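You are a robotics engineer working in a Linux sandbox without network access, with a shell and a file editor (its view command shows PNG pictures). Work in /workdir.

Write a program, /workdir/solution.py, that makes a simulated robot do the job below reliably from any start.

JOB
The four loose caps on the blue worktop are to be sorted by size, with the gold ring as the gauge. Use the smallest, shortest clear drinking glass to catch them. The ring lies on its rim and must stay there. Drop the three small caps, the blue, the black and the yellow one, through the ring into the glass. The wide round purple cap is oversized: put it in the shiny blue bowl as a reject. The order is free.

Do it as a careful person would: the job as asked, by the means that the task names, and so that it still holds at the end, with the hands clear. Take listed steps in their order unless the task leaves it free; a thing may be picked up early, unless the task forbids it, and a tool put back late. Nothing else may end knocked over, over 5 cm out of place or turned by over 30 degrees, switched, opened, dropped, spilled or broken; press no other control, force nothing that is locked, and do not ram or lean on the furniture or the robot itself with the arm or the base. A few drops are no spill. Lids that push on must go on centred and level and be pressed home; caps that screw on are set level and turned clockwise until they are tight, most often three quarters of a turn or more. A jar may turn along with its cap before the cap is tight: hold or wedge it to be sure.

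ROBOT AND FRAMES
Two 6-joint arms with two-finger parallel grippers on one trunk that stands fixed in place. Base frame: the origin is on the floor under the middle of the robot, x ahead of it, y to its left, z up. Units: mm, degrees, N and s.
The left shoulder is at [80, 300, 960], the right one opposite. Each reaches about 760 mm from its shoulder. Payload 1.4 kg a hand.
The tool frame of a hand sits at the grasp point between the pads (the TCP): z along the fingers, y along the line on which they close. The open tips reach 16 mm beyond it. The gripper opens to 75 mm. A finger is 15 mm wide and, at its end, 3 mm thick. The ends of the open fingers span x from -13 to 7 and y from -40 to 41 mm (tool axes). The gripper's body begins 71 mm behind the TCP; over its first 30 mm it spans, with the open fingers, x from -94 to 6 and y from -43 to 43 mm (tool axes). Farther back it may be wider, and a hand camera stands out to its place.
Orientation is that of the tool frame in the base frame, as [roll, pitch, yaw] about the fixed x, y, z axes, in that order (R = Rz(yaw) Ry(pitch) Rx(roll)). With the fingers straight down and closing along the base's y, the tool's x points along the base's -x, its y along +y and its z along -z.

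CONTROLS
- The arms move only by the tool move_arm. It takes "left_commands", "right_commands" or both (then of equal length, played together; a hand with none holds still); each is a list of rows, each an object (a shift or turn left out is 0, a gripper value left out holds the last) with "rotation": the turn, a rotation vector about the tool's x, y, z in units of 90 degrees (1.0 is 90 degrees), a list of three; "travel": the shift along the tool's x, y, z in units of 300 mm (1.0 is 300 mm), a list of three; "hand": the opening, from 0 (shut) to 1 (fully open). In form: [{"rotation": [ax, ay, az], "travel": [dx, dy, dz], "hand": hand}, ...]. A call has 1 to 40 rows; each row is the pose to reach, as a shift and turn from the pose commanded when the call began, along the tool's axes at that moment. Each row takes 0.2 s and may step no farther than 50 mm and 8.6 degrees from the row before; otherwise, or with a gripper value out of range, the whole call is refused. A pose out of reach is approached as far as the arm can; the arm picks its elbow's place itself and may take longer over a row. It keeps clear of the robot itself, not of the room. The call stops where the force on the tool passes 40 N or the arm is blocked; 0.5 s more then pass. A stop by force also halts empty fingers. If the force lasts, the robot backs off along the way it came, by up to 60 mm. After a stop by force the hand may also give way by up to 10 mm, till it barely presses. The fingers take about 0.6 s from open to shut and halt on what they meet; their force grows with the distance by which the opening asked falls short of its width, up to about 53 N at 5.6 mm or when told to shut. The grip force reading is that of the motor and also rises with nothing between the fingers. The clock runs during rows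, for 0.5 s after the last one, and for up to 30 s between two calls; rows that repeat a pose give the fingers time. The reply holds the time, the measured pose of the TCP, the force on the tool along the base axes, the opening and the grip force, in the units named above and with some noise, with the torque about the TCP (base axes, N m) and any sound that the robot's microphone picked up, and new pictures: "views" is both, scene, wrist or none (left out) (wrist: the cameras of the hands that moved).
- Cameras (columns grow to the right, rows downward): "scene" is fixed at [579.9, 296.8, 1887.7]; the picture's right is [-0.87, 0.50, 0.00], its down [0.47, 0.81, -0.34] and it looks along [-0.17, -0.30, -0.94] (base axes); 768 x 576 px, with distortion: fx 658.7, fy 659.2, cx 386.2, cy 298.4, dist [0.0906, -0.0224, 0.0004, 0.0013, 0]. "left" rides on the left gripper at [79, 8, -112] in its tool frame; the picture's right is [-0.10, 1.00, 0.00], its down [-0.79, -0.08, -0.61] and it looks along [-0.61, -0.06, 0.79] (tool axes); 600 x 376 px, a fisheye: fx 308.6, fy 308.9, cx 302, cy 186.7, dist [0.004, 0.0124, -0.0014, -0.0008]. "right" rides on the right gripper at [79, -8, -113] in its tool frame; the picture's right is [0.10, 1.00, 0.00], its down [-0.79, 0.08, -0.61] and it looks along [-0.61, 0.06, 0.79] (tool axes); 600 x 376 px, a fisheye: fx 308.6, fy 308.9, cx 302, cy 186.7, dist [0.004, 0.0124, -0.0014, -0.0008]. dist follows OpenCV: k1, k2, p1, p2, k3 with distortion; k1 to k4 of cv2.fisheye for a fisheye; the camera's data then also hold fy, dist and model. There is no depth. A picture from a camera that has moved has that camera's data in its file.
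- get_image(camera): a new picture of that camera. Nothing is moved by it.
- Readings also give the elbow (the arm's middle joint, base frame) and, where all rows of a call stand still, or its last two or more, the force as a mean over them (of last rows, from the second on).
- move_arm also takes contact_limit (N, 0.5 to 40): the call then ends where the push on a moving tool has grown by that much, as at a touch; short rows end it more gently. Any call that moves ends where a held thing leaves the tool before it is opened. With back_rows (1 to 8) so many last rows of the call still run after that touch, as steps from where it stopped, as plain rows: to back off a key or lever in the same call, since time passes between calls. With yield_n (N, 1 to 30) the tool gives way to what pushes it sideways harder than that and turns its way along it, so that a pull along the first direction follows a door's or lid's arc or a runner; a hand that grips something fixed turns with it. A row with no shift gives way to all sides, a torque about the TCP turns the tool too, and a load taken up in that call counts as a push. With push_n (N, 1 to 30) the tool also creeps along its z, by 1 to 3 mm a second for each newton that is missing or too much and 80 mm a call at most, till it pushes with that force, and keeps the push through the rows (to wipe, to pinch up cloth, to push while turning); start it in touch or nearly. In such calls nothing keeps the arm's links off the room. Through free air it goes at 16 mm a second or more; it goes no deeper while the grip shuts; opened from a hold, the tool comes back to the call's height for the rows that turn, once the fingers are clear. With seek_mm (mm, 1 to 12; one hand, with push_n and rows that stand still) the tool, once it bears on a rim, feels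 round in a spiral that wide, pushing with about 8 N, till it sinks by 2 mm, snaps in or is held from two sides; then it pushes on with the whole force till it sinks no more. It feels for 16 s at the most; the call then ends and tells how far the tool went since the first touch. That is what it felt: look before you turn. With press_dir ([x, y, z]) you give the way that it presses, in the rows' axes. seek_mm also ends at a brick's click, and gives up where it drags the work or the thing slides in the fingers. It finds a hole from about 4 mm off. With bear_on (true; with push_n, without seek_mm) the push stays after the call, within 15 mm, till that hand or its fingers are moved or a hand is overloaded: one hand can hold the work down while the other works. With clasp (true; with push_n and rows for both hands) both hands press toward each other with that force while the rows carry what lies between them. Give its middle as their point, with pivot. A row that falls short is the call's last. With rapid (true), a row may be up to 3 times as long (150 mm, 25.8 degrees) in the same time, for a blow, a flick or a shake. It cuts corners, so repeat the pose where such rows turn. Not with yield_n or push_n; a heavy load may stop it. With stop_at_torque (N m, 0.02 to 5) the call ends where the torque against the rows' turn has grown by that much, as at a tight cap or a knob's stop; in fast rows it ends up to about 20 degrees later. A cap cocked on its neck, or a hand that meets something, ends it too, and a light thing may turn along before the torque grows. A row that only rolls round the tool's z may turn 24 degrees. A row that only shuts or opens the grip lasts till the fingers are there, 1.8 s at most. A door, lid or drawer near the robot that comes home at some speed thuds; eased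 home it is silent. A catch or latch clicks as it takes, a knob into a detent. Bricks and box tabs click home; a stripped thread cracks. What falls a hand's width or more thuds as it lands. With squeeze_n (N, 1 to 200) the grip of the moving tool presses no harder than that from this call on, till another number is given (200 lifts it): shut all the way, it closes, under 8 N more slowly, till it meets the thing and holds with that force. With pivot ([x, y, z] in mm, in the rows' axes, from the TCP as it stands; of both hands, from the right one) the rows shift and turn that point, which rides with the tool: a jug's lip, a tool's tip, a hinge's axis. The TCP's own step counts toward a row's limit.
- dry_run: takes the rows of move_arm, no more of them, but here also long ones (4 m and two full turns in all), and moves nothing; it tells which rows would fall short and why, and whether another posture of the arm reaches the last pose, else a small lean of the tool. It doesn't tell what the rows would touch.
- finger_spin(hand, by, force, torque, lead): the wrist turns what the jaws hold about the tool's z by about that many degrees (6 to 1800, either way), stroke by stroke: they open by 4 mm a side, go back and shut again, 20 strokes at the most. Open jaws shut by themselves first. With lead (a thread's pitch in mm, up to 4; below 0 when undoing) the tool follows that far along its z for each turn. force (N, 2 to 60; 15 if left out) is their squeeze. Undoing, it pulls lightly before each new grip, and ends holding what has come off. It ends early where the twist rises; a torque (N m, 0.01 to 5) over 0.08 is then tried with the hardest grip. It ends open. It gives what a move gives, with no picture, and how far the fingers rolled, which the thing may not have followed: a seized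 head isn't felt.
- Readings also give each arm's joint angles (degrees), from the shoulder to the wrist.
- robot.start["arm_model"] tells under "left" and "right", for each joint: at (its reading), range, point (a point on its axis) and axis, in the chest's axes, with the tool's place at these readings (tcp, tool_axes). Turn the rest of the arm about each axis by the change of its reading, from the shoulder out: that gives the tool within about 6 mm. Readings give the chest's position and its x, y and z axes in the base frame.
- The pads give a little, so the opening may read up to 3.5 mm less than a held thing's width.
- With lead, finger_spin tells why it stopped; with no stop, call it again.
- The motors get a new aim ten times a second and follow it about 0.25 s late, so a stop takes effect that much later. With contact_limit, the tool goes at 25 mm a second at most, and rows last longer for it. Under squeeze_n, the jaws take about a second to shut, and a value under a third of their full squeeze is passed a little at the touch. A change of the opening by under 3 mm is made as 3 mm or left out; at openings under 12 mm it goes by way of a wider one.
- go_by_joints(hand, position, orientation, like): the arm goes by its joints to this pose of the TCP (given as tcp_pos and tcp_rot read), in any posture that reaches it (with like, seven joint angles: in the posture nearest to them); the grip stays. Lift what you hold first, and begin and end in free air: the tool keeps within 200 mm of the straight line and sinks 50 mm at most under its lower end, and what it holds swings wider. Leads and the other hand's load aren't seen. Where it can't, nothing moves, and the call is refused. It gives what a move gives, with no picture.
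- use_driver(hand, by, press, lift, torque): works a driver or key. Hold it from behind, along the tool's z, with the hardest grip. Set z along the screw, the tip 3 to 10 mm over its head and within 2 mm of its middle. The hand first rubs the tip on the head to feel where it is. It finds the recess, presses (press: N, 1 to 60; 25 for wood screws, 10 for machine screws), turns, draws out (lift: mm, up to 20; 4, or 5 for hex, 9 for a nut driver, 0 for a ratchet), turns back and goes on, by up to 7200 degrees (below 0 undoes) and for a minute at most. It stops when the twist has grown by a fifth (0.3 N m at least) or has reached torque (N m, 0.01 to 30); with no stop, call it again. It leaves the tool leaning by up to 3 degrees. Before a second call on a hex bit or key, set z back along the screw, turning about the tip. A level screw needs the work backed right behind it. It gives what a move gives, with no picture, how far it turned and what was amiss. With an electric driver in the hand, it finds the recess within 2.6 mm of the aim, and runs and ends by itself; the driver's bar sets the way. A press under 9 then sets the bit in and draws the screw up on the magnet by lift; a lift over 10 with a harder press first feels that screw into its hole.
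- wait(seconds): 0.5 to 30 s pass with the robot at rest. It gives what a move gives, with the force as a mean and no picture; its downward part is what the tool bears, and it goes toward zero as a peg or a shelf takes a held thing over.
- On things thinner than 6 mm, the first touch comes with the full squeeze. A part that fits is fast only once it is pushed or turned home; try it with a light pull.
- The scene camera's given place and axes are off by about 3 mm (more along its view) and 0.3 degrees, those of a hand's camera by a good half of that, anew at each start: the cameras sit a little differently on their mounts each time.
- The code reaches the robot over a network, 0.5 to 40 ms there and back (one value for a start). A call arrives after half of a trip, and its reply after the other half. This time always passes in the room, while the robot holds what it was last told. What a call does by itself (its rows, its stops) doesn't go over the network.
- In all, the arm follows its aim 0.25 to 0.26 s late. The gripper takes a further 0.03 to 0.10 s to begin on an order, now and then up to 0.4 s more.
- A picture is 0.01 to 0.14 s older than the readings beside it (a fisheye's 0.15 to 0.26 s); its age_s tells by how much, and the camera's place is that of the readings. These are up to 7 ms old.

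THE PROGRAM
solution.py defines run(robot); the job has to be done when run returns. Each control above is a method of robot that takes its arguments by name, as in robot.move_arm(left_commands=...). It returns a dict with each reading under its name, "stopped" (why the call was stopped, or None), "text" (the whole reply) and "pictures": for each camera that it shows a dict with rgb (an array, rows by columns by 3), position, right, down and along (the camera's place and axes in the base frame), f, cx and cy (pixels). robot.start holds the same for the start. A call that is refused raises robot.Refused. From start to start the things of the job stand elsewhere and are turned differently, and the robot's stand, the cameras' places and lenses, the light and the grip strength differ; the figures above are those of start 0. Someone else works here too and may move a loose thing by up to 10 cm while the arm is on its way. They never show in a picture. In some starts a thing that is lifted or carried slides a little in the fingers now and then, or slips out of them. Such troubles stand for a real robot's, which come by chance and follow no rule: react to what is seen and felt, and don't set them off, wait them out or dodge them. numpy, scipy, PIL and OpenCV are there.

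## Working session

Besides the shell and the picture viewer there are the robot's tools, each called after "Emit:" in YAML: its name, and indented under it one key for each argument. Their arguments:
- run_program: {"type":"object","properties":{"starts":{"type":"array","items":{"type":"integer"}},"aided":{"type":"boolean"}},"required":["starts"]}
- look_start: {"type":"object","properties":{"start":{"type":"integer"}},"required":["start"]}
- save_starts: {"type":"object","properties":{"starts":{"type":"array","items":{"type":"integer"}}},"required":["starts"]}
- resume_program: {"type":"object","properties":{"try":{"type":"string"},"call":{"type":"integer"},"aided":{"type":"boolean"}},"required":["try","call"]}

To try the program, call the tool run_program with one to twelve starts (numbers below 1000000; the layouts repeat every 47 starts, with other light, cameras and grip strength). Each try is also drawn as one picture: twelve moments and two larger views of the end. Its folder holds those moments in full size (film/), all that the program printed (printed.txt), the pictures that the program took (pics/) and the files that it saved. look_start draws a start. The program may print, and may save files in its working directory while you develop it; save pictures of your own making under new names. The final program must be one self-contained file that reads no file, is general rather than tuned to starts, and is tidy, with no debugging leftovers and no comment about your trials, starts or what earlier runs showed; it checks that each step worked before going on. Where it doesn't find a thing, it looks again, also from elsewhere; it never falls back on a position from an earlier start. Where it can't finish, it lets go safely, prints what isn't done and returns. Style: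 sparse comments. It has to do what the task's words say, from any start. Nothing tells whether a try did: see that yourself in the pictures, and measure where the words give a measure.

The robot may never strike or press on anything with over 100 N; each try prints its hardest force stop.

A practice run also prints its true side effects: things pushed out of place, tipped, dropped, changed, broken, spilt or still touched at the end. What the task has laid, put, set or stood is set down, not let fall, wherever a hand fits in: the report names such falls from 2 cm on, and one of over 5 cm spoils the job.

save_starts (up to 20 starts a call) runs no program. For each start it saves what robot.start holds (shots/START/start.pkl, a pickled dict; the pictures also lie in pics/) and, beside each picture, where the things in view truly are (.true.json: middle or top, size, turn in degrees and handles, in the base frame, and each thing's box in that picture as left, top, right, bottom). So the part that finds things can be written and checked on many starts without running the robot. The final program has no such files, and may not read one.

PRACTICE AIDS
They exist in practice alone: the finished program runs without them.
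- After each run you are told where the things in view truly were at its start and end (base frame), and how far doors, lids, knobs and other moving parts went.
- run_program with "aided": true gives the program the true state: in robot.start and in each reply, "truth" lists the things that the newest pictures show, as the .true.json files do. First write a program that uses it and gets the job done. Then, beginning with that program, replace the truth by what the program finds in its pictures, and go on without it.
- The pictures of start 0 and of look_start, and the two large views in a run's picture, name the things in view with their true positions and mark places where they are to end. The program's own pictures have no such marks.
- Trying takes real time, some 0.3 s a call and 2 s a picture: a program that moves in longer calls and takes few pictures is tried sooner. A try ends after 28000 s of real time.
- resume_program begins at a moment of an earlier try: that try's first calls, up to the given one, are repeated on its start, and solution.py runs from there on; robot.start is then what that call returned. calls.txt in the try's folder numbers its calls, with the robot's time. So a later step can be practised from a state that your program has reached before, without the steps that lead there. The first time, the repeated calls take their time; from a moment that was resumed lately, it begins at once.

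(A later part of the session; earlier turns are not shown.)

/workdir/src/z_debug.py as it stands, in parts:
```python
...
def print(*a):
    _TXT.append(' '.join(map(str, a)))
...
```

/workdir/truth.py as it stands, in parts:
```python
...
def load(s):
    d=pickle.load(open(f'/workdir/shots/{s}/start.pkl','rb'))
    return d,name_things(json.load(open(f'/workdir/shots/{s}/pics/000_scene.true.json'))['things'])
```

Emit:
run_program:
  starts: [814078,790053,763066,835047,811069,820049,826067,805051]

```text
start 814078: the program ran to its end; ended at 231 s after 135 calls; force stops 0; side effects: none; picture: runs/018_start814078/film.png
truly, at the start (base frame, mm): lid middle [640.0, -90.0, 923.0], turned -180.0 degrees; glass top [641.0, 73.0, 921.0], turned -32.0 degrees; lid middle [560.0, -100.0, 923.0], turned -180.0 degrees; lid middle [590.0, -170.0, 923.0], turned -180.0 degrees; lid middle [550.0, 140.0, 934.0], turned -180.0 degrees; breakfast bowl top [614.0, 328.0, 920.0], turned -79.0 degrees; jar ring middle [641.0, 73.0, 1012.0], turned -32.0 degrees; cereal bowl middle [614.0, 328.0, 942.0], turned -79.0 degrees; jar gripper middle [620.0, -402.0, 927.0], turned -120.0 degrees; tall tumbler middle [650.0, -300.0, 994.0], turned -180.0 degrees; cross screwdriver middle [550.0, -560.0, 929.0], turned -96.0 degrees; blue leaflet middle [680.0, 478.0, 914.0], its own corners [[850.0, 541.0, 914.0], [510.0, 540.0, 914.0], [510.0, 416.0, 914.0], [850.0, 416.0, 914.0]], 100% lying open; drinking glass middle [641.0, 73.0, 959.0], turned -32.0 degrees; narrow drawer middle [713.0, -411.0, 764.0], slid to 0.0 (shut 0.0, open 354.0); snack box middle [780.0, -292.0, 934.0], turned 180.0 degrees; stapler arm middle [736.0, 475.0, 957.0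], turned to -0.0 degrees (shut 0.0, open 6.0)
truly, at the end (base frame, mm): lid middle [630.0, 66.0, 937.0], turned 126.0 degrees; glass top [641.0, 73.0, 921.0], turned -32.0 degrees; lid middle [651.0, 72.0, 935.0], turned 129.0 degrees; lid middle [590.0, -170.0, 923.0], turned -180.0 degrees; lid middle [614.0, 328.0, 940.0], turned -156.0 degrees; breakfast bowl top [614.0, 328.0, 920.0], turned -79.0 degrees; jar ring middle [641.0, 73.0, 1012.0], turned -32.0 degrees; cereal bowl middle [614.0, 328.0, 942.0], turned -79.0 degrees; jar gripper middle [620.0, -402.0, 927.0], turned -120.0 degrees; tall tumbler middle [650.0, -300.0, 994.0], turned -180.0 degrees; cross screwdriver middle [550.0, -560.0, 929.0], turned -96.0 degrees; blue leaflet middle [680.0, 478.0, 914.0], its own corners [[850.0, 541.0, 914.0], [510.0, 540.0, 914.0], [510.0, 416.0, 914.0], [850.0, 416.0, 914.0]], 100% lying open
truly, parts that move: narrow drawer slides from 0 (shut) to 354 (open) mm: 0 at the start, 0 to 0 on the way, 0 at the end; stapler arm turns from 0 (shut) to 6 (open) degrees: -0 at the start, -0 to -0 on the way, -0 at the end; wide drawer slides from 0 (shut) to 354 (open) mm: 0 at the start, 0 to 0 on the way, 0 at the end; coffee maker pod lid turns from 0 (shut) to 95 (open) degrees: -0 at the start, -0 to -0 on the way, -0 at the end; coffee maker filter lid turns from 0 (shut) to 95 (open) degrees: -0 at the start, -0 to -0 on the way, -0 at the end; air fryer heat dial turns from 0 (shut) to 270 (open) degrees: 0 at the start, 0 to 0 on the way, 0 at the end; air fryer basket slides from 0 (shut) to 180 (open) mm: 0 at the start, 0 to 0 on the way, 0 at the end
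Trouble with the yellow cap: things are not where they were seen
Trouble with the yellow cap: things are not where they were seen
Trouble with the yellow cap: things are not where they were seen
Trouble with the yellow cap: things are not where they were seen
Trouble with the yellow cap: things are not where they were seen
Trouble with the yellow cap: things are not where they were seen
Not done: the yellow cap is not in its place

start 790053: the program ran to its end; ended at 210 s after 122 calls; force stops 0; side effects: none; picture: runs/018_start790053/film.png
truly, at the start (base frame, mm): lid middle [690.0, -190.0, 923.0], turned -180.0 degrees; glass top [634.0, -99.0, 921.0], turned -102.0 degrees; lid middle [610.0, -200.0, 923.0], turned -180.0 degrees; lid middle [640.0, -270.0, 923.0], turned -180.0 degrees; lid middle [600.0, 40.0, 934.0], turned -180.0 degrees; breakfast bowl top [761.0, 97.0, 920.0], turned 69.0 degrees; jar ring middle [634.0, -99.0, 1012.0], turned -102.0 degrees; drinking glass middle [634.0, -99.0, 959.0], turned -102.0 degrees; tall tumbler middle [700.0, -400.0, 994.0], turned -180.0 degrees; jar gripper middle [670.0, -502.0, 927.0], turned -120.0 degrees; blue leaflet middle [730.0, 378.0, 914.0], its own corners [[900.0, 441.0, 914.0], [560.0, 440.0, 914.0], [560.0, 316.0, 914.0], [900.0, 316.0, 914.0]], 100% lying open; stapler arm middle [786.0, 375.0, 957.0], turned to -0.0 degrees (shut 0.0, open 6.0); cross screwdriver middle [600.0, -660.0, 929.0], turned -96.0 degrees; cereal bowl middle [761.0, 97.0, 942.0], turned 69.0 degrees; wide drawer middle [761.0, -119.0, 761.0], slid to 0.0 (shut 0.0, open 354.0); stapler middle [800.0, 375.0, 935.0], turned -90.0 degrees
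truly, at the end (base frame, mm): lid middle [621.0, -104.0, 955.0], turned 100.0 degrees; glass top [634.0, -99.0, 921.0], turned -102.0 degrees; lid middle [644.0, -97.0, 948.0], turned -171.0 degrees; lid middle [640.0, -97.0, 930.0], turned -169.0 degrees; lid middle [769.0, 97.0, 940.0], turned -167.0 degrees; breakfast bowl top [761.0, 97.0, 920.0], turned 69.0 degrees; jar ring middle [634.0, -99.0, 1012.0], turned -102.0 degrees; tall tumbler middle [700.0, -400.0, 994.0], turned -180.0 degrees; drinking glass middle [634.0, -99.0, 959.0], turned -102.0 degrees; jar gripper middle [670.0, -502.0, 927.0], turned -120.0 degrees
truly, parts that move: stapler arm turns from 0 (shut) to 6 (open) degrees: -0 at the start, -0 to -0 on the way, -0 at the end; wide drawer slides from 0 (shut) to 354 (open) mm: 0 at the start, 0 to 0 on the way, 0 at the end; narrow drawer slides from 0 (shut) to 354 (open) mm: 0 at the start, 0 to 0 on the way, 0 at the end; coffee maker pod lid turns from 0 (shut) to 95 (open) degrees: -0 at the start, -0 to -0 on the way, -0 at the end; air fryer heat dial turns from 0 (shut) to 270 (open) degrees: 0 at the start, 0 to 0 on the way, 0 at the end; coffee maker filter lid turns from 0 (shut) to 95 (open) degrees: -0 at the start, -0 to -0 on the way, -0 at the end
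Trouble with the blue cap: things are not where they were seen
Trouble with the blue cap: things are not where they were seen
All four caps are sorted.

start 763066: the program ran to its end; ended at 254 s after 139 calls; force stops 0; side effects: none; picture: runs/018_start763066/film.png
truly, at the start (base frame, mm): lid middle [640.0, -90.0, 923.0], turned -180.0 degrees; glass top [548.0, -30.0, 921.0], turned -10.0 degrees; lid middle [560.0, -100.0, 923.0], turned -180.0 degrees; lid middle [590.0, -170.0, 923.0], turned -180.0 degrees; lid middle [550.0, 140.0, 934.0], turned -180.0 degrees; breakfast bowl top [694.0, 185.0, 920.0], turned 89.0 degrees; jar ring middle [548.0, -30.0, 1012.0], turned -11.0 degrees; jar gripper middle [620.0, -402.0, 927.0], turned -120.0 degrees; tall tumbler middle [650.0, -300.0, 994.0], turned -180.0 degrees; cross screwdriver middle [550.0, -560.0, 929.0], turned -96.0 degrees; drinking glass middle [548.0, -30.0, 959.0], turned -10.0 degrees; cereal bowl middle [694.0, 185.0, 942.0], turned 89.0 degrees; blue leaflet middle [680.0, 478.0, 914.0], its own corners [[850.0, 541.0, 914.0], [510.0, 540.0, 914.0], [510.0, 416.0, 914.0], [850.0, 416.0, 914.0]], 100% lying open; narrow drawer middle [713.0, -411.0, 764.0], slid to 0.0 (shut 0.0, open 354.0); snack box middle [780.0, -292.0, 934.0], turned 180.0 degrees; stapler arm middle [736.0, 475.0, 957.0], turned to -0.0 degrees (shut 0.0, open 6.0)
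truly, at the end (base frame, mm): lid middle [541.0, -21.0, 937.0], turned -152.0 degrees; glass top [548.0, -30.0, 921.0], turned -10.0 degrees; lid middle [552.0, -41.0, 930.0], turned 138.0 degrees; lid middle [590.0, -170.0, 923.0], turned -180.0 degrees; lid middle [693.0, 186.0, 940.0], turned -169.0 degrees; breakfast bowl top [694.0, 185.0, 920.0], turned 89.0 degrees; jar ring middle [548.0, -30.0, 1012.0], turned -11.0 degrees; jar gripper middle [620.0, -402.0, 927.0], turned -120.0 degrees; cross screwdriver middle [550.0, -560.0, 929.0], turned -96.0 degrees; tall tumbler middle [650.0, -300.0, 994.0], turned -180.0 degrees; drinking glass middle [548.0, -30.0, 959.0], turned -10.0 degrees
truly, parts that move: narrow drawer slides from 0 (shut) to 354 (open) mm: 0 at the start, 0 to 0 on the way, 0 at the end; stapler arm turns from 0 (shut) to 6 (open) degrees: -0 at the start, -0 to -0 on the way, -0 at the end; wide drawer slides from 0 (shut) to 354 (open) mm: 0 at the start, 0 to 0 on the way, 0 at the end; coffee maker pod lid turns from 0 (shut) to 95 (open) degrees: -0 at the start, -0 to -0 on the way, -0 at the end; coffee maker filter lid turns from 0 (shut) to 95 (open) degrees: -0 at the start, -0 to -0 on the way, -0 at the end; air fryer basket slides from 0 (shut) to 180 (open) mm: 0 at the start, 0 to 0 on the way, 0 at the end; air fryer heat dial turns from 0 (shut) to 270 (open) degrees: 0 at the start, 0 to 0 on the way, 0 at the end; air fryer timer dial turns from 0 (shut) to 270 (open) degrees: 0 at the start, 0 to 0 on the way, 0 at the end
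Trouble with the yellow cap: things are not where they were seen
Trouble with the blue cap: things are not where they were seen
Trouble with the yellow cap: things are not where they were seen
Trouble with the yellow cap: things are not where they were seen
Trouble with the yellow cap: things are not where they were seen
Trouble with the yellow cap: things are not where they were seen
Trouble with the yellow cap: things are not where they were seen
Not done: the yellow cap is not in its place

start 835047: the program ran to its end; ended at 245 s after 132 calls; force stops 0; side effects: none; picture: runs/018_start835047/film.png
truly, at the start (base frame, mm): lid middle [640.0, -140.0, 923.0], turned -180.0 degrees; glass top [516.0, -7.0, 921.0], turned 175.0 degrees; lid middle [560.0, -150.0, 923.0], turned -180.0 degrees; lid middle [590.0, -220.0, 923.0], turned -180.0 degrees; lid middle [550.0, 90.0, 934.0], turned -180.0 degrees; breakfast bowl top [580.0, 210.0, 920.0], turned 88.0 degrees; jar ring middle [516.0, -7.0, 1012.0], turned 175.0 degrees; cereal bowl middle [580.0, 210.0, 942.0], turned 88.0 degrees; jar gripper middle [620.0, -452.0, 927.0], turned -120.0 degrees; tall tumbler middle [650.0, -350.0, 994.0], turned -180.0 degrees; blue leaflet middle [680.0, 428.0, 914.0], its own corners [[850.0, 491.0, 914.0], [510.0, 490.0, 914.0], [510.0, 366.0, 914.0], [850.0, 366.0, 914.0]], 100% lying open; drinking glass middle [516.0, -7.0, 959.0], turned 175.0 degrees; cross screwdriver middle [550.0, -610.0, 929.0], turned -96.0 degrees; stapler arm middle [736.0, 425.0, 957.0], turned to -0.0 degrees (shut 0.0, open 6.0); narrow drawer middle [713.0, -461.0, 764.0], slid to 0.0 (shut 0.0, open 354.0); snack box middle [780.0, -342.0, 934.0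], turned 180.0 degrees
truly, at the end (base frame, mm): lid middle [515.0, -8.0, 948.0], turned -163.0 degrees; glass top [516.0, -7.0, 921.0], turned 175.0 degrees; lid middle [560.0, -150.0, 923.0], turned -180.0 degrees; lid middle [515.0, -6.0, 930.0], turned -156.0 degrees; lid middle [577.0, 207.0, 940.0], turned 179.0 degrees; breakfast bowl top [579.0, 209.0, 920.0], turned 89.0 degrees; jar ring middle [516.0, -7.0, 1012.0], turned 175.0 degrees; cereal bowl middle [579.0, 209.0, 942.0], turned 89.0 degrees; tall tumbler middle [650.0, -350.0, 994.0], turned -180.0 degrees; jar gripper middle [620.0, -452.0, 927.0], turned -120.0 degrees; cross screwdriver middle [550.0, -610.0, 929.0], turned -96.0 degrees; drinking glass middle [516.0, -7.0, 959.0], turned 175.0 degrees; blue leaflet middle [680.0, 428.0, 914.0], its own corners [[850.0, 491.0, 914.0], [510.0, 490.0, 914.0], [510.0, 366.0, 914.0], [850.0, 366.0, 914.0]], 100% lying open
truly, parts that move: stapler arm turns from 0 (shut) to 6 (open) degrees: -0 at the start, -0 to -0 on the way, -0 at the end; narrow drawer slides from 0 (shut) to 354 (open) mm: 0 at the start, 0 to 0 on the way, 0 at the end; wide drawer slides from 0 (shut) to 354 (open) mm: 0 at the start, 0 to 0 on the way, 0 at the end; coffee maker pod lid turns from 0 (shut) to 95 (open) degrees: -0 at the start, -0 to -0 on the way, -0 at the end; coffee maker filter lid turns from 0 (shut) to 95 (open) degrees: -0 at the start, -0 to -0 on the way, -0 at the end; air fryer heat dial turns from 0 (shut) to 270 (open) degrees: 0 at the start, 0 to 0 on the way, 0 at the end
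Trouble with the black cap: things are not where they were seen
Trouble with the black cap: things are not where they were seen
Trouble with the black cap: things are not where they were seen
Trouble with the black cap: things are not where they were seen
Trouble with the black cap: things are not where they were seen
Trouble with the black cap: things are not where they were seen
Not done: the black cap is not in its place

start 811069: the program ran to its end; ended at 287 s after 152 calls; force stops 0; side effects: none; picture: runs/018_start811069/film.png
truly, at the start (base frame, mm): lid middle [590.0, -190.0, 923.0], turned -180.0 degrees; glass top [537.0, -73.0, 921.0], turned 19.0 degrees; lid middle [510.0, -200.0, 923.0], turned -180.0 degrees; lid middle [540.0, -270.0, 923.0], turned -180.0 degrees; lid middle [500.0, 40.0, 934.0], turned -180.0 degrees; breakfast bowl top [523.0, 154.0, 920.0], turned -1.0 degrees; jar ring middle [537.0, -73.0, 1012.0], turned 19.0 degrees; cereal bowl middle [523.0, 154.0, 942.0], turned -1.0 degrees; tall tumbler middle [600.0, -400.0, 994.0], turned -180.0 degrees; drinking glass middle [537.0, -73.0, 959.0], turned 19.0 degrees; blue leaflet middle [630.0, 378.0, 914.0], its own corners [[800.0, 441.0, 914.0], [460.0, 440.0, 914.0], [460.0, 316.0, 914.0], [800.0, 316.0, 914.0]], 100% lying open; jar gripper middle [570.0, -502.0, 927.0], turned -120.0 degrees; stapler arm middle [686.0, 375.0, 957.0], turned to -0.0 degrees (shut 0.0, open 6.0); cross screwdriver middle [500.0, -660.0, 929.0], turned -96.0 degrees; wide drawer middle [661.0, -119.0, 761.0], slid to 0.0 (shut 0.0, open 354.0); stapler middle [700.0, 375.0, 935.0], turned -90.0 degrees
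truly, at the end (base frame, mm): lid middle [590.0, -190.0, 923.0], turned -180.0 degrees; glass top [537.0, -73.0, 921.0], turned 19.0 degrees; lid middle [538.0, -72.0, 930.0], turned -167.0 degrees; lid middle [540.0, -270.0, 923.0], turned -180.0 degrees; lid middle [523.0, 156.0, 940.0], turned 137.0 degrees; breakfast bowl top [523.0, 154.0, 920.0], turned -1.0 degrees; jar ring middle [537.0, -73.0, 1012.0], turned 19.0 degrees; tall tumbler middle [600.0, -400.0, 994.0], turned -180.0 degrees; cereal bowl middle [523.0, 154.0, 942.0], turned -1.0 degrees; jar gripper middle [570.0, -502.0, 927.0], turned -120.0 degrees; drinking glass middle [537.0, -73.0, 959.0], turned 19.0 degrees; blue leaflet middle [630.0, 378.0, 914.0], its own corners [[800.0, 441.0, 914.0], [460.0, 440.0, 914.0], [460.0, 316.0, 914.0], [800.0, 316.0, 914.0]], 100% lying open; cross screwdriver middle [500.0, -660.0, 929.0], turned -96.0 degrees; stapler arm middle [686.0, 375.0, 957.0], turned to -0.0 degrees (shut 0.0, open 6.0)
truly, parts that move: stapler arm turns from 0 (shut) to 6 (open) degrees: -0 at the start, -0 to -0 on the way, -0 at the end; wide drawer slides from 0 (shut) to 354 (open) mm: 0 at the start, 0 to 0 on the way, 0 at the end; narrow drawer slides from 0 (shut) to 354 (open) mm: 0 at the start, 0 to 0 on the way, 0 at the end; coffee maker pod lid turns from 0 (shut) to 95 (open) degrees: -0 at the start, -0 to -0 on the way, -0 at the end; air fryer heat dial turns from 0 (shut) to 270 (open) degrees: 0 at the start, 0 to 0 on the way, 0 at the end; coffee maker filter lid turns from 0 (shut) to 95 (open) degrees: -0 at the start, -0 to -0 on the way, -0 at the end
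Trouble with the yellow cap: things are not where they were seen
Trouble with the blue cap: things are not where they were seen
Trouble with the yellow cap: things are not where they were seen
Trouble with the blue cap: things are not where they were seen
Trouble with the yellow cap: things are not where they were seen
Trouble with the blue cap: things are not where they were seen
Trouble with the yellow cap: things are not where they were seen
Trouble with the blue cap: things are not where they were seen
Trouble with the yellow cap: things are not where they were seen
Trouble with the blue cap: things are not where they were seen
Trouble with the yellow cap: things are not where they were seen
Trouble with the blue cap: things are not where they were seen
Not done: the yellow cap is not in its place; the blue cap is not in its place

start 820049: the program ran to its end; ended at 282 s after 150 calls; force stops 0; side effects: none; picture: runs/018_start820049/film.png
truly, at the start (base frame, mm): lid middle [590.0, -90.0, 923.0], turned -180.0 degrees; glass top [475.0, -30.0, 921.0], turned -116.0 degrees; lid middle [510.0, -100.0, 923.0], turned -180.0 degrees; lid middle [540.0, -170.0, 923.0], turned -180.0 degrees; lid middle [500.0, 140.0, 934.0], turned -180.0 degrees; breakfast bowl top [574.0, 273.0, 920.0], turned -113.0 degrees; jar ring middle [476.0, -30.0, 1012.0], turned -116.0 degrees; cereal bowl middle [574.0, 273.0, 942.0], turned -113.0 degrees; jar gripper middle [570.0, -402.0, 927.0], turned -120.0 degrees; tall tumbler middle [600.0, -300.0, 994.0], turned -180.0 degrees; cross screwdriver middle [500.0, -560.0, 929.0], turned -96.0 degrees; drinking glass middle [476.0, -30.0, 959.0], turned -116.0 degrees; blue leaflet middle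 [630.0, 478.0, 914.0], its own corners [[800.0, 541.0, 914.0], [460.0, 540.0, 914.0], [460.0, 416.0, 914.0], [800.0, 416.0, 914.0]], 100% lying open; narrow drawer middle [663.0, -411.0, 764.0], slid to 0.0 (shut 0.0, open 354.0); stapler arm middle [686.0, 475.0, 957.0], turned to -0.0 degrees (shut 0.0, open 6.0); snack box middle [730.0, -292.0, 934.0], turned 180.0 degrees
truly, at the end (base frame, mm): lid middle [469.0, -38.0, 930.0], turned -171.0 degrees; glass top [475.0, -30.0, 921.0], turned -116.0 degrees; lid middle [486.0, -21.0, 935.0], turned 130.0 degrees; lid middle [540.0, -170.0, 923.0], turned -180.0 degrees; lid middle [574.0, 272.0, 940.0], turned -163.0 degrees; breakfast bowl top [574.0, 273.0, 920.0], turned -113.0 degrees; jar ring middle [476.0, -30.0, 1012.0], turned -116.0 degrees; tall tumbler middle [600.0, -300.0, 994.0], turned -180.0 degrees; cereal bowl middle [574.0, 273.0, 942.0], turned -113.0 degrees; jar gripper middle [570.0, -402.0, 927.0], turned -120.0 degrees; cross screwdriver middle [500.0, -560.0, 929.0], turned -96.0 degrees; drinking glass middle [476.0, -30.0, 959.0], turned -116.0 degrees; blue leaflet middle [630.0, 478.0, 914.0], its own corners [[800.0, 541.0, 914.0], [460.0, 540.0, 914.0], [460.0, 416.0, 914.0], [800.0, 416.0, 914.0]], 100% lying open; air fryer heat dial middle [686.0, -444.0, 1189.0], turned to 0.0 degrees (shut 0.0, open 270.0); stapler arm middle [686.0, 475.0, 957.0], turned to -0.0 degrees (shut 0.0, open 6.0); air fryer timer dial middle [686.0, -512.0, 1189.0], turned to 0.0 degrees (shut 0.0, open 270.0)
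truly, parts that move: narrow drawer slides from 0 (shut) to 354 (open) mm: 0 at the start, 0 to 0 on the way, 0 at the end; stapler arm turns from 0 (shut) to 6 (open) degrees: -0 at the start, -0 to -0 on the way, -0 at the end; coffee maker pod lid turns from 0 (shut) to 95 (open) degrees: -0 at the start, -0 to -0 on the way, -0 at the end; air fryer heat dial turns from 0 (shut) to 270 (open) degrees: 0 at the start, 0 to 0 on the way, 0 at the end; wide drawer slides from 0 (shut) to 354 (open) mm: 0 at the start, 0 to 0 on the way, 0 at the end; coffee maker filter lid turns from 0 (shut) to 95 (open) degrees: -0 at the start, -0 to -0 on the way, -0 at the end; air fryer timer dial turns from 0 (shut) to 270 (open) degrees: 0 at the start, 0 to 0 on the way, 0 at the end
Trouble with the yellow cap: things are not where they were seen
Trouble with the blue cap: things are not where they were seen
Trouble with the black cap: the grip missed it
Trouble with the yellow cap: things are not where they were seen
Trouble with the yellow cap: things are not where they were seen
Trouble with the yellow cap: things are not where they were seen
Trouble with the yellow cap: things are not where they were seen
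Trouble with the yellow cap: things are not where they were seen
Not done: the yellow cap is not in its place

start 826067: the program ran to its end; ended at 253 s after 146 calls; force stops 0; side effects: none; picture: runs/018_start826067/film.png
truly, at the start (base frame, mm): lid middle [690.0, -190.0, 923.0], turned -180.0 degrees; glass top [680.0, -49.0, 921.0], turned 161.0 degrees; lid middle [610.0, -200.0, 923.0], turned -180.0 degrees; lid middle [640.0, -270.0, 923.0], turned -180.0 degrees; lid middle [600.0, 40.0, 934.0], turned -180.0 degrees; breakfast bowl top [680.0, 218.0, 920.0], turned 95.0 degrees; jar ring middle [680.0, -49.0, 1012.0], turned 161.0 degrees; cereal bowl middle [680.0, 218.0, 942.0], turned 95.0 degrees; tall tumbler middle [700.0, -400.0, 994.0], turned -180.0 degrees; jar gripper middle [670.0, -502.0, 927.0], turned -120.0 degrees; blue leaflet middle [730.0, 378.0, 914.0], its own corners [[900.0, 441.0, 914.0], [560.0, 440.0, 914.0], [560.0, 316.0, 914.0], [900.0, 316.0, 914.0]], 100% lying open; drinking glass middle [680.0, -49.0, 959.0], turned 161.0 degrees; stapler arm middle [786.0, 375.0, 957.0], turned to -0.0 degrees (shut 0.0, open 6.0); cross screwdriver middle [600.0, -660.0, 929.0], turned -96.0 degrees; wide drawer middle [761.0, -119.0, 761.0], slid to 0.0 (shut 0.0, open 354.0); stapler middle [800.0, 375.0, 935.0], turned -90.0 degrees
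truly, at the end (base frame, mm): glass top [680.0, -49.0, 921.0], turned 161.0 degrees; lid middle [681.0, -51.0, 966.0], turned -164.0 degrees; lid middle [679.0, 219.0, 940.0], turned -162.0 degrees; breakfast bowl top [680.0, 218.0, 920.0], turned 95.0 degrees; jar ring middle [680.0, -49.0, 1012.0], turned 161.0 degrees; tall tumbler middle [700.0, -400.0, 994.0], turned -180.0 degrees; cereal bowl middle [680.0, 218.0, 942.0], turned 95.0 degrees
truly, parts that move: stapler arm turns from 0 (shut) to 6 (open) degrees: -0 at the start, -0 to -0 on the way, -0 at the end; wide drawer slides from 0 (shut) to 354 (open) mm: 0 at the start, 0 to 0 on the way, 0 at the end; narrow drawer slides from 0 (shut) to 354 (open) mm: 0 at the start, 0 to 0 on the way, 0 at the end; coffee maker pod lid turns from 0 (shut) to 95 (open) degrees: -0 at the start, -0 to -0 on the way, -0 at the end; air fryer heat dial turns from 0 (shut) to 270 (open) degrees: 0 at the start, 0 to 0 on the way, 0 at the end; coffee maker filter lid turns from 0 (shut) to 95 (open) degrees: -0 at the start, -0 to -0 on the way, -0 at the end
Trouble with the purple cap: things are not where they were seen
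Trouble with the purple cap: things are not where they were seen
Trouble with the purple cap: things are not where they were seen
Trouble with the purple cap: things are not where they were seen
Trouble with the purple cap: things are not where they were seen
All four caps are sorted.

start 805051: the program ran to its end; ended at 281 s after 153 calls; force stops 0; side effects: none; picture: runs/018_start805051/film.png
truly, at the start (base frame, mm): lid middle [640.0, -140.0, 923.0], turned -180.0 degrees; glass top [545.0, -55.0, 921.0], turned -114.0 degrees; lid middle [560.0, -150.0, 923.0], turned -180.0 degrees; lid middle [590.0, -220.0, 923.0], turned -180.0 degrees; lid middle [550.0, 90.0, 934.0], turned -180.0 degrees; breakfast bowl top [717.0, 139.0, 920.0], turned -156.0 degrees; jar ring middle [545.0, -55.0, 1012.0], turned -114.0 degrees; jar gripper middle [620.0, -452.0, 927.0], turned -120.0 degrees; tall tumbler middle [650.0, -350.0, 994.0], turned -180.0 degrees; drinking glass middle [545.0, -55.0, 959.0], turned -114.0 degrees; blue leaflet middle [680.0, 428.0, 914.0], its own corners [[850.0, 491.0, 914.0], [510.0, 490.0, 914.0], [510.0, 366.0, 914.0], [850.0, 366.0, 914.0]], 100% lying open; cross screwdriver middle [550.0, -610.0, 929.0], turned -96.0 degrees; cereal bowl middle [717.0, 139.0, 942.0], turned -156.0 degrees; stapler arm middle [736.0, 425.0, 957.0], turned to -0.0 degrees (shut 0.0, open 6.0); narrow drawer middle [713.0, -461.0, 764.0], slid to 0.0 (shut 0.0, open 354.0); snack box middle [780.0, -342.0, 934.0], turned 180.0 degrees
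truly, at the end (base frame, mm): lid middle [640.0, -140.0, 923.0], turned -180.0 degrees; glass top [545.0, -55.0, 921.0], turned -114.0 degrees; lid middle [546.0, -57.0, 930.0], turned -179.0 degrees; lid middle [590.0, -220.0, 923.0], turned -180.0 degrees; lid middle [718.0, 141.0, 940.0], turned -159.0 degrees; breakfast bowl top [717.0, 139.0, 920.0], turned -156.0 degrees; jar ring middle [545.0, -55.0, 1012.0], turned -114.0 degrees; tall tumbler middle [650.0, -350.0, 994.0], turned -180.0 degrees; jar gripper middle [620.0, -452.0, 927.0], turned -120.0 degrees; cross screwdriver middle [550.0, -610.0, 929.0], turned -96.0 degrees; drinking glass middle [545.0, -55.0, 959.0], turned -114.0 degrees; blue leaflet middle [680.0, 428.0, 914.0], its own corners [[850.0, 491.0, 914.0], [510.0, 490.0, 914.0], [510.0, 366.0, 914.0], [850.0, 366.0, 914.0]], 100% lying open
truly, parts that move: stapler arm turns from 0 (shut) to 6 (open) degrees: -0 at the start, -0 to -0 on the way, -0 at the end; narrow drawer slides from 0 (shut) to 354 (open) mm: 0 at the start, 0 to 0 on the way, 0 at the end; wide drawer slides from 0 (shut) to 354 (open) mm: 0 at the start, 0 to 0 on the way, 0 at the end; coffee maker pod lid turns from 0 (shut) to 95 (open) degrees: -0 at the start, -0 to -0 on the way, -0 at the end; coffee maker filter lid turns from 0 (shut) to 95 (open) degrees: -0 at the start, -0 to -0 on the way, -0 at the end; air fryer heat dial turns from 0 (shut) to 270 (open) degrees: 0 at the start, 0 to 0 on the way, 0 at the end
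Trouble with the yellow cap: things are not where they were seen
Trouble with the blue cap: things are not where they were seen
Trouble with the yellow cap: things are not where they were seen
Trouble with the blue cap: things are not where they were seen
Trouble with the yellow cap: things are not where they were seen
Trouble with the blue cap: things are not where they were seen
Trouble with the yellow cap: things are not where they were seen
Trouble with the blue cap: things are not where they were seen
Trouble with the yellow cap: things are not where they were seen
Trouble with the blue cap: things are not where they were seen
Trouble with the yellow cap: things are not where they were seen
Trouble with the blue cap: things are not where they were seen
Not done: the yellow cap is not in its place; the blue cap is not in its place
```

```bash
cd /workdir && grep -h -B3 "Trouble" runs/018_start814078/log.txt | head -20 | cut -c1-140; grep -h aside runs/018*/log.txt | awk '{print $2,$(NF-3),$(NF-4)}' | sort | uniq -c | sort -rn | head -20; grep -B9 -A3 "grip missed" runs/018_start820049/log.txt | cut -c1-140
```

```text
  fit yellow [ 0.3 -0.1  0. ] s=0.97
  aside ring [ 668.2   99.6 1012. ] s=0.98 [22.7 26.8  0. ]
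  aside bowl [617.8 329.7 942. ] s=0.43 [-1.9  4.   0. ]
Trouble with the yellow cap: things are not where they were seen
--
  fit yellow [ 0.2 -0.2  0. ] s=0.97
  aside ring [ 667.7   99.3 1012. ] s=0.96 [22.4 26.2  0. ]
  aside bowl [618.3 330.9 942. ] s=0.62 [0.8 3.6 0. ]
Trouble with the yellow cap: things are not where they were seen
--
pic 29 call 107 right  n=637 off [4.7 0.  2.2] at [ 564. -176.  989.] tilt 50 w 58.5
  fit yellow [-0.  -0.1  0. ] s=0.95
  aside ring [ 667.2   98.2 1012. ] s=0.88 [21.4 25.7  0. ]
Trouble with the yellow cap: things are not where they were seen
--
  fit yellow [0.1 0.  0. ] s=0.96
  aside ring [ 666.3   96.7 1012. ] s=0.98 [20.5 24.2  0. ]
  aside bowl [618.  330.9 942. ] s=0.62 [0.5 3.7 0. ]
Trouble with the yellow cap: things are not where they were seen
--
      3 ring 7.9 [
      2 bowl [-1.6 s=0.46
      2 bowl 9.9 [
      1 ring [9.1 s=0.94
      1 ring [9.1 s=0.89
      1 ring [8.7 s=0.53
      1 ring [7.8 s=0.99
      1 ring [7.6 s=0.99
      1 ring [7.4 s=0.86
      1 ring [7.3 s=0.99
      1 ring [7.3 s=0.86
      1 ring [7.3 s=0.76
      1 ring [6.7 s=0.88
      1 ring [6.7 s=0.85
      1 ring [6.5 s=0.80
      1 ring [6.5 s=0.69
      1 ring [6.2 s=0.83
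      1 ring [6.1 s=0.88
      1 ring [5.9 s=0.92
      1 ring [5.7 s=0.71
  aside bowl [567.9 274.  942. ] s=0.61 [0.2 5.  0. ]
  detect black [ 500.7 -101.4  923. ] s=0.96 [-0.6 -0.8  0. ]
  grasp black (44, 59, 15)
pic 8 call 27 right  n=484 off [ -7.8  -2.6 -10.7] at [ 480. -118.  998.] tilt 46 w 48.0
  fit black [-0.3 -0.   0. ] s=0.93
  aside ring [ 471.   -27.6 1012. ] s=0.67 [3.6 3.6 0. ]
  settled [ 1.8 -0.3  1.4] call 29
  settled [-0.1  0.8  1.6] call 31
  closed 0.0 43.7
Trouble with the black cap: the grip missed it
pic 9 call 37 scene
  detect black [515.2 -90.8 927.5] s=0.91 LYING [-0.7  0.7  0. ] [14.6 10.5  4.5]
  grasp purple (44, 80, 35)
```

```bash
cd /workdir && grep -v "aside\|detect [ybpr]" runs/018_start820049/log.txt | sed -n 1,48p | cut -c1-130; python3 - <<'EOF'
import pickle,numpy as np
np.set_printoptions(precision=1,suppress=True,linewidth=200)
d=pickle.load(open('runs/018_start820049/log.pkl','rb'))
from scipy.spatial.transform import Rotation as R
for m in d['moves']:
    if 24<=m[7]<=34: print(m[7],m[1],m[3],m[1]-m[3],R.from_matrix(m[2]@m[4].T).as_rotvec(True),np.array(m[5]),np.array(m[6]))
EOF
cp solution.py sol_018.py; cat > solution.py <<'EOF'
import pickle
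def run(robot):
    r=robot.get_image(camera='right'); pickle.dump(r,open('r.pkl','wb'))
    r=robot.move_arm(right_commands=[{"hand":0.45}]*3,views='wrist'); print(r['right_grip_width'],r['right_tcp_pos'])
    r=robot.move_arm(right_commands=[{"hand":0.0}]*3,squeeze_n=25,views='wrist'); print(r['right_grip_width'],r['right_tcp_pos'])
EOF
```

```text
pic 0 call 7 scene
  grasp yellow (44, 80, 24)
pic 1 call 9 right  n=847 off [-8.5 -1.5 -7. ] at [ 390. -209. 1089.] tilt 19 w 75.0
  grasp yellow (44, 80, 24)
pic 2 call 11 right  n=523 off [ -7.5  -2.8 -12.2] at [ 506. -179.  983.] tilt 43 w 59.0
  fit yellow [-0.  -0.4  0. ] s=0.97
Trouble with the yellow cap: things are not where they were seen
pic 3 call 15 scene
  grasp blue (44, 73, 20)
pic 4 call 17 right  n=780 off [-7.9 -3.1 -9.2] at [ 441. -151. 1101.] tilt 27 w 59.0
  grasp blue (44, 73, 21)
pic 5 call 19 right  n=476 off [ -7.9  -3.6 -13.5] at [ 557. -103.  979.] tilt 43 w 52.0
  fit blue [-0.6 -0.5  0. ] s=1.00
Trouble with the blue cap: things are not where they were seen
pic 6 call 23 scene
  grasp black (44, 60, 15)
pic 7 call 25 right  n=840 off [-7.6 -3.1 -7.8] at [ 391. -151. 1099.] tilt 21 w 52.0
  grasp black (44, 59, 15)
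pic 8 call 27 right  n=484 off [ -7.8  -2.6 -10.7] at [ 480. -118.  998.] tilt 46 w 48.0
  fit black [-0.3 -0.   0. ] s=0.93
  settled [ 1.8 -0.3  1.4] call 29
  settled [-0.1  0.8  1.6] call 31
  closed 0.0 43.7
Trouble with the black cap: the grip missed it
pic 9 call 37 scene
  grasp purple (44, 80, 35)
pic 10 call 39 left  n=924 off [-10.2   2.9  -3.7] at [ 371.  187. 1093.] tilt 21 w 75.0
  grasp purple (44, 79, 35)
pic 11 call 41 left  n=515 off [-9.3  1.8 -5.6] at [ 467.  148. 1001.] tilt 43 w 75.0
  fit purple [-0.  -0.2  0. ] s=1.00
  settled [ 0.9 -1.3  2.5] call 43
  settled [-1.1  0.6  1.4] call 44
  closed 56.9 21.8
pic 12 call 49 left  n=839 off [-10.3  -0.6  -4.4] at [ 507.  269. 1077.] tilt 29 w 56.9
  plan (44, 79, array([ 0. ,  0. , -0.6]))
pic 13 call 51 left  n=434 off [-9.1 -1.5 -5.4] at [ 551.  270. 1012.] tilt 44 w 56.9
  fit bowl [-0.  -0.  -0.3] s=0.84
  fit purple [-0.3  0.   2.1] s=0.64
  settled [ 0.3 -0.   1.4] call 53
  settled [-0.3  0.3 -2.1] call 55
pic 14 call 59 left  n=962 off [-10.3  -1.1  -4.3] at [ 445.  279. 1097.] tilt 29 w 69.9
  inside purple 1.29
pic 15 call 62 scene
  grasp yellow (44, 80, 27)
pic 16 call 64 right  n=862 off [-8.4 -1.5 -7.4] at [ 400. -207. 1098.] tilt 23 w 48.4
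  grasp yellow (44, 80, 27)
pic 17 call 66 right  n=512 off [ -7.7  -1.9 -12.2] at [ 505. -179.  981.] tilt 43 w 59.4
  fit yellow [0.1 0.1 0. ] s=0.97
24 [ 399.8 -146.4 1108.5] [ 398.4 -147.5 1107.2] [1.4 1.1 1.3] [-0.1  0.6  0.2] [24.8 17.2  0.  55.  83.7 91.  -1.2] [-3.9 -2.4 -3.8]
26 [ 486.7 -116.6 1002.4] [ 488.1 -115.2 1008.2] [-1.4 -1.4 -5.8] [ 0.5  1.  -0. ] [16.4 12.3  0.  95.5 26.3 69.4 -3.4] [-0.4 -0.4  2.8]
28 [ 498.8 -110.1  962.6] [ 498.  -111.5  965.6] [ 0.8  1.4 -3. ] [0.4 0.4 0.2] [16.4 16.8  0.  99.1 19.5 69.1 -3.1] [-2.2 -0.9  0.6]
29 [ 501.  -107.2  959.1] [ 502.  -108.9  962.8] [-1.   1.7 -3.7] [0.1 0.4 0.2] [16.6 17.5  0.  99.1 18.1 69.1 -3.2] [0.4 1.1 1.4]
30 [ 502.5 -104.7  948.5] [ 503.5 -106.1  954. ] [-1.   1.4 -5.5] [-0.2  0.8 -0. ] [ 16.8  18.3   0.  100.2  15.8  69.1  -3.2] [ 0.4 -0.6  1.9]
31 [ 502.5 -105.1  945.4] [ 503.4 -105.7  952. ] [-0.9  0.6 -6.6] [-0.3  0.9 -0. ] [ 17.   18.5   0.  100.2  15.9  69.6  -3. ] [-0.8 -1.1  0.8]
32 [ 502.5 -105.1  945.4] [ 502.2 -105.4  949.6] [ 0.3  0.3 -4.2] [-0.4  0.5 -0.2] [ 17.   18.7   0.  100.4  15.8  69.3  -3. ] [-3.8 -0.7  0.2]
33 [ 502.5 -105.1  945.4] [ 502.5 -105.5  949.8] [ 0.   0.4 -4.4] [-0.4  0.5 -0.2] [ 17.   18.6   0.  100.5  15.7  69.3  -3. ] [ 0.  -0.8  1.4]
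34 [ 486.9 -117.1 1085.7] [ 486.4 -116.5 1083.5] [ 0.5 -0.6  2.2] [-0.2 -0.5  0.3] [21.4 12.1  0.  77.4 44.  82.2 -9.5] [1.4 0.  0. ]
```

Emit:
resume_program:
  try: "018_start820049"
  call: 31
  aided: true

```text
start 820049: the program ran to its end; ended at 67 s after 3 calls; force stops 0; side effects: none; picture: runs/019_start820049/film.png
truly, at the start (base frame, mm): lid middle [590.0, -90.0, 923.0], turned -180.0 degrees; glass top [475.0, -30.0, 921.0], turned -116.0 degrees; lid middle [510.0, -100.0, 923.0], turned -180.0 degrees; lid middle [540.0, -170.0, 923.0], turned -180.0 degrees; lid middle [500.0, 140.0, 934.0], turned -180.0 degrees; breakfast bowl top [574.0, 273.0, 920.0], turned -113.0 degrees; jar ring middle [476.0, -30.0, 1012.0], turned -116.0 degrees; cereal bowl middle [574.0, 273.0, 942.0], turned -113.0 degrees; jar gripper middle [570.0, -402.0, 927.0], turned -120.0 degrees; tall tumbler middle [600.0, -300.0, 994.0], turned -180.0 degrees; cross screwdriver middle [500.0, -560.0, 929.0], turned -96.0 degrees; drinking glass middle [476.0, -30.0, 959.0], turned -116.0 degrees; blue leaflet middle [630.0, 478.0, 914.0], its own corners [[800.0, 541.0, 914.0], [460.0, 540.0, 914.0], [460.0, 416.0, 914.0], [800.0, 416.0, 914.0]], 100% lying open; narrow drawer middle [663.0, -411.0, 764.0], slid to 0.0 (shut 0.0, open 354.0); stapler arm middle [686.0, 475.0, 957.0], turned to -0.0 degrees (shut 0.0, open 6.0); snack box middle [730.0, -292.0, 934.0], turned 180.0 degrees
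truly, at the end (base frame, mm): lid middle [590.0, -90.0, 923.0], turned -180.0 degrees; glass top [475.0, -30.0, 921.0], turned -116.0 degrees; lid middle [525.0, -90.0, 923.0], turned 149.0 degrees; lid middle [540.0, -170.0, 923.0], turned -180.0 degrees; lid middle [500.0, 140.0, 934.0], turned -180.0 degrees; breakfast bowl top [574.0, 273.0, 920.0], turned -113.0 degrees; jar ring middle [476.0, -30.0, 1012.0], turned -116.0 degrees; drinking glass middle [476.0, -30.0, 959.0], turned -116.0 degrees; tall tumbler middle [600.0, -300.0, 994.0], turned -180.0 degrees; wide drawer middle [661.0, -19.0, 761.0], slid to 0.0 (shut 0.0, open 354.0); glass coffee pot middle [759.0, -49.0, 1006.0], turned -62.0 degrees; snack box middle [730.0, -292.0, 934.0], turned 180.0 degrees; jar gripper middle [570.0, -402.0, 927.0], turned -120.0 degrees; cereal bowl middle [574.0, 273.0, 942.0], turned -113.0 degrees; candy wrapper middle [735.0, 160.0, 915.0], its own corners [[761.0, 229.0, 914.0], [676.0, 206.0, 914.0], [707.0, 91.0, 914.0], [793.0, 114.0, 914.0]], 100% lying open; coffee maker pod lid middle [763.0, -175.0, 1204.0], turned to -0.0 degrees (shut 0.0, open 95.0)
truly, parts that move: narrow drawer slides from 0 (shut) to 354 (open) mm: 0 at the start, 0 to 0 on the way, 0 at the end; stapler arm turns from 0 (shut) to 6 (open) degrees: -0 at the start, -0 to -0 on the way, -0 at the end; coffee maker pod lid turns from 0 (shut) to 95 (open) degrees: -0 at the start, -0 to -0 on the way, -0 at the end; wide drawer slides from 0 (shut) to 354 (open) mm: 0 at the start, 0 to 0 on the way, 0 at the end; coffee maker filter lid turns from 0 (shut) to 95 (open) degrees: -0 at the start, -0 to -0 on the way, -0 at the end
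34.0 [503.4, -105.8, 951.5]
0.0 [503.3, -105.5, 950.2]
```

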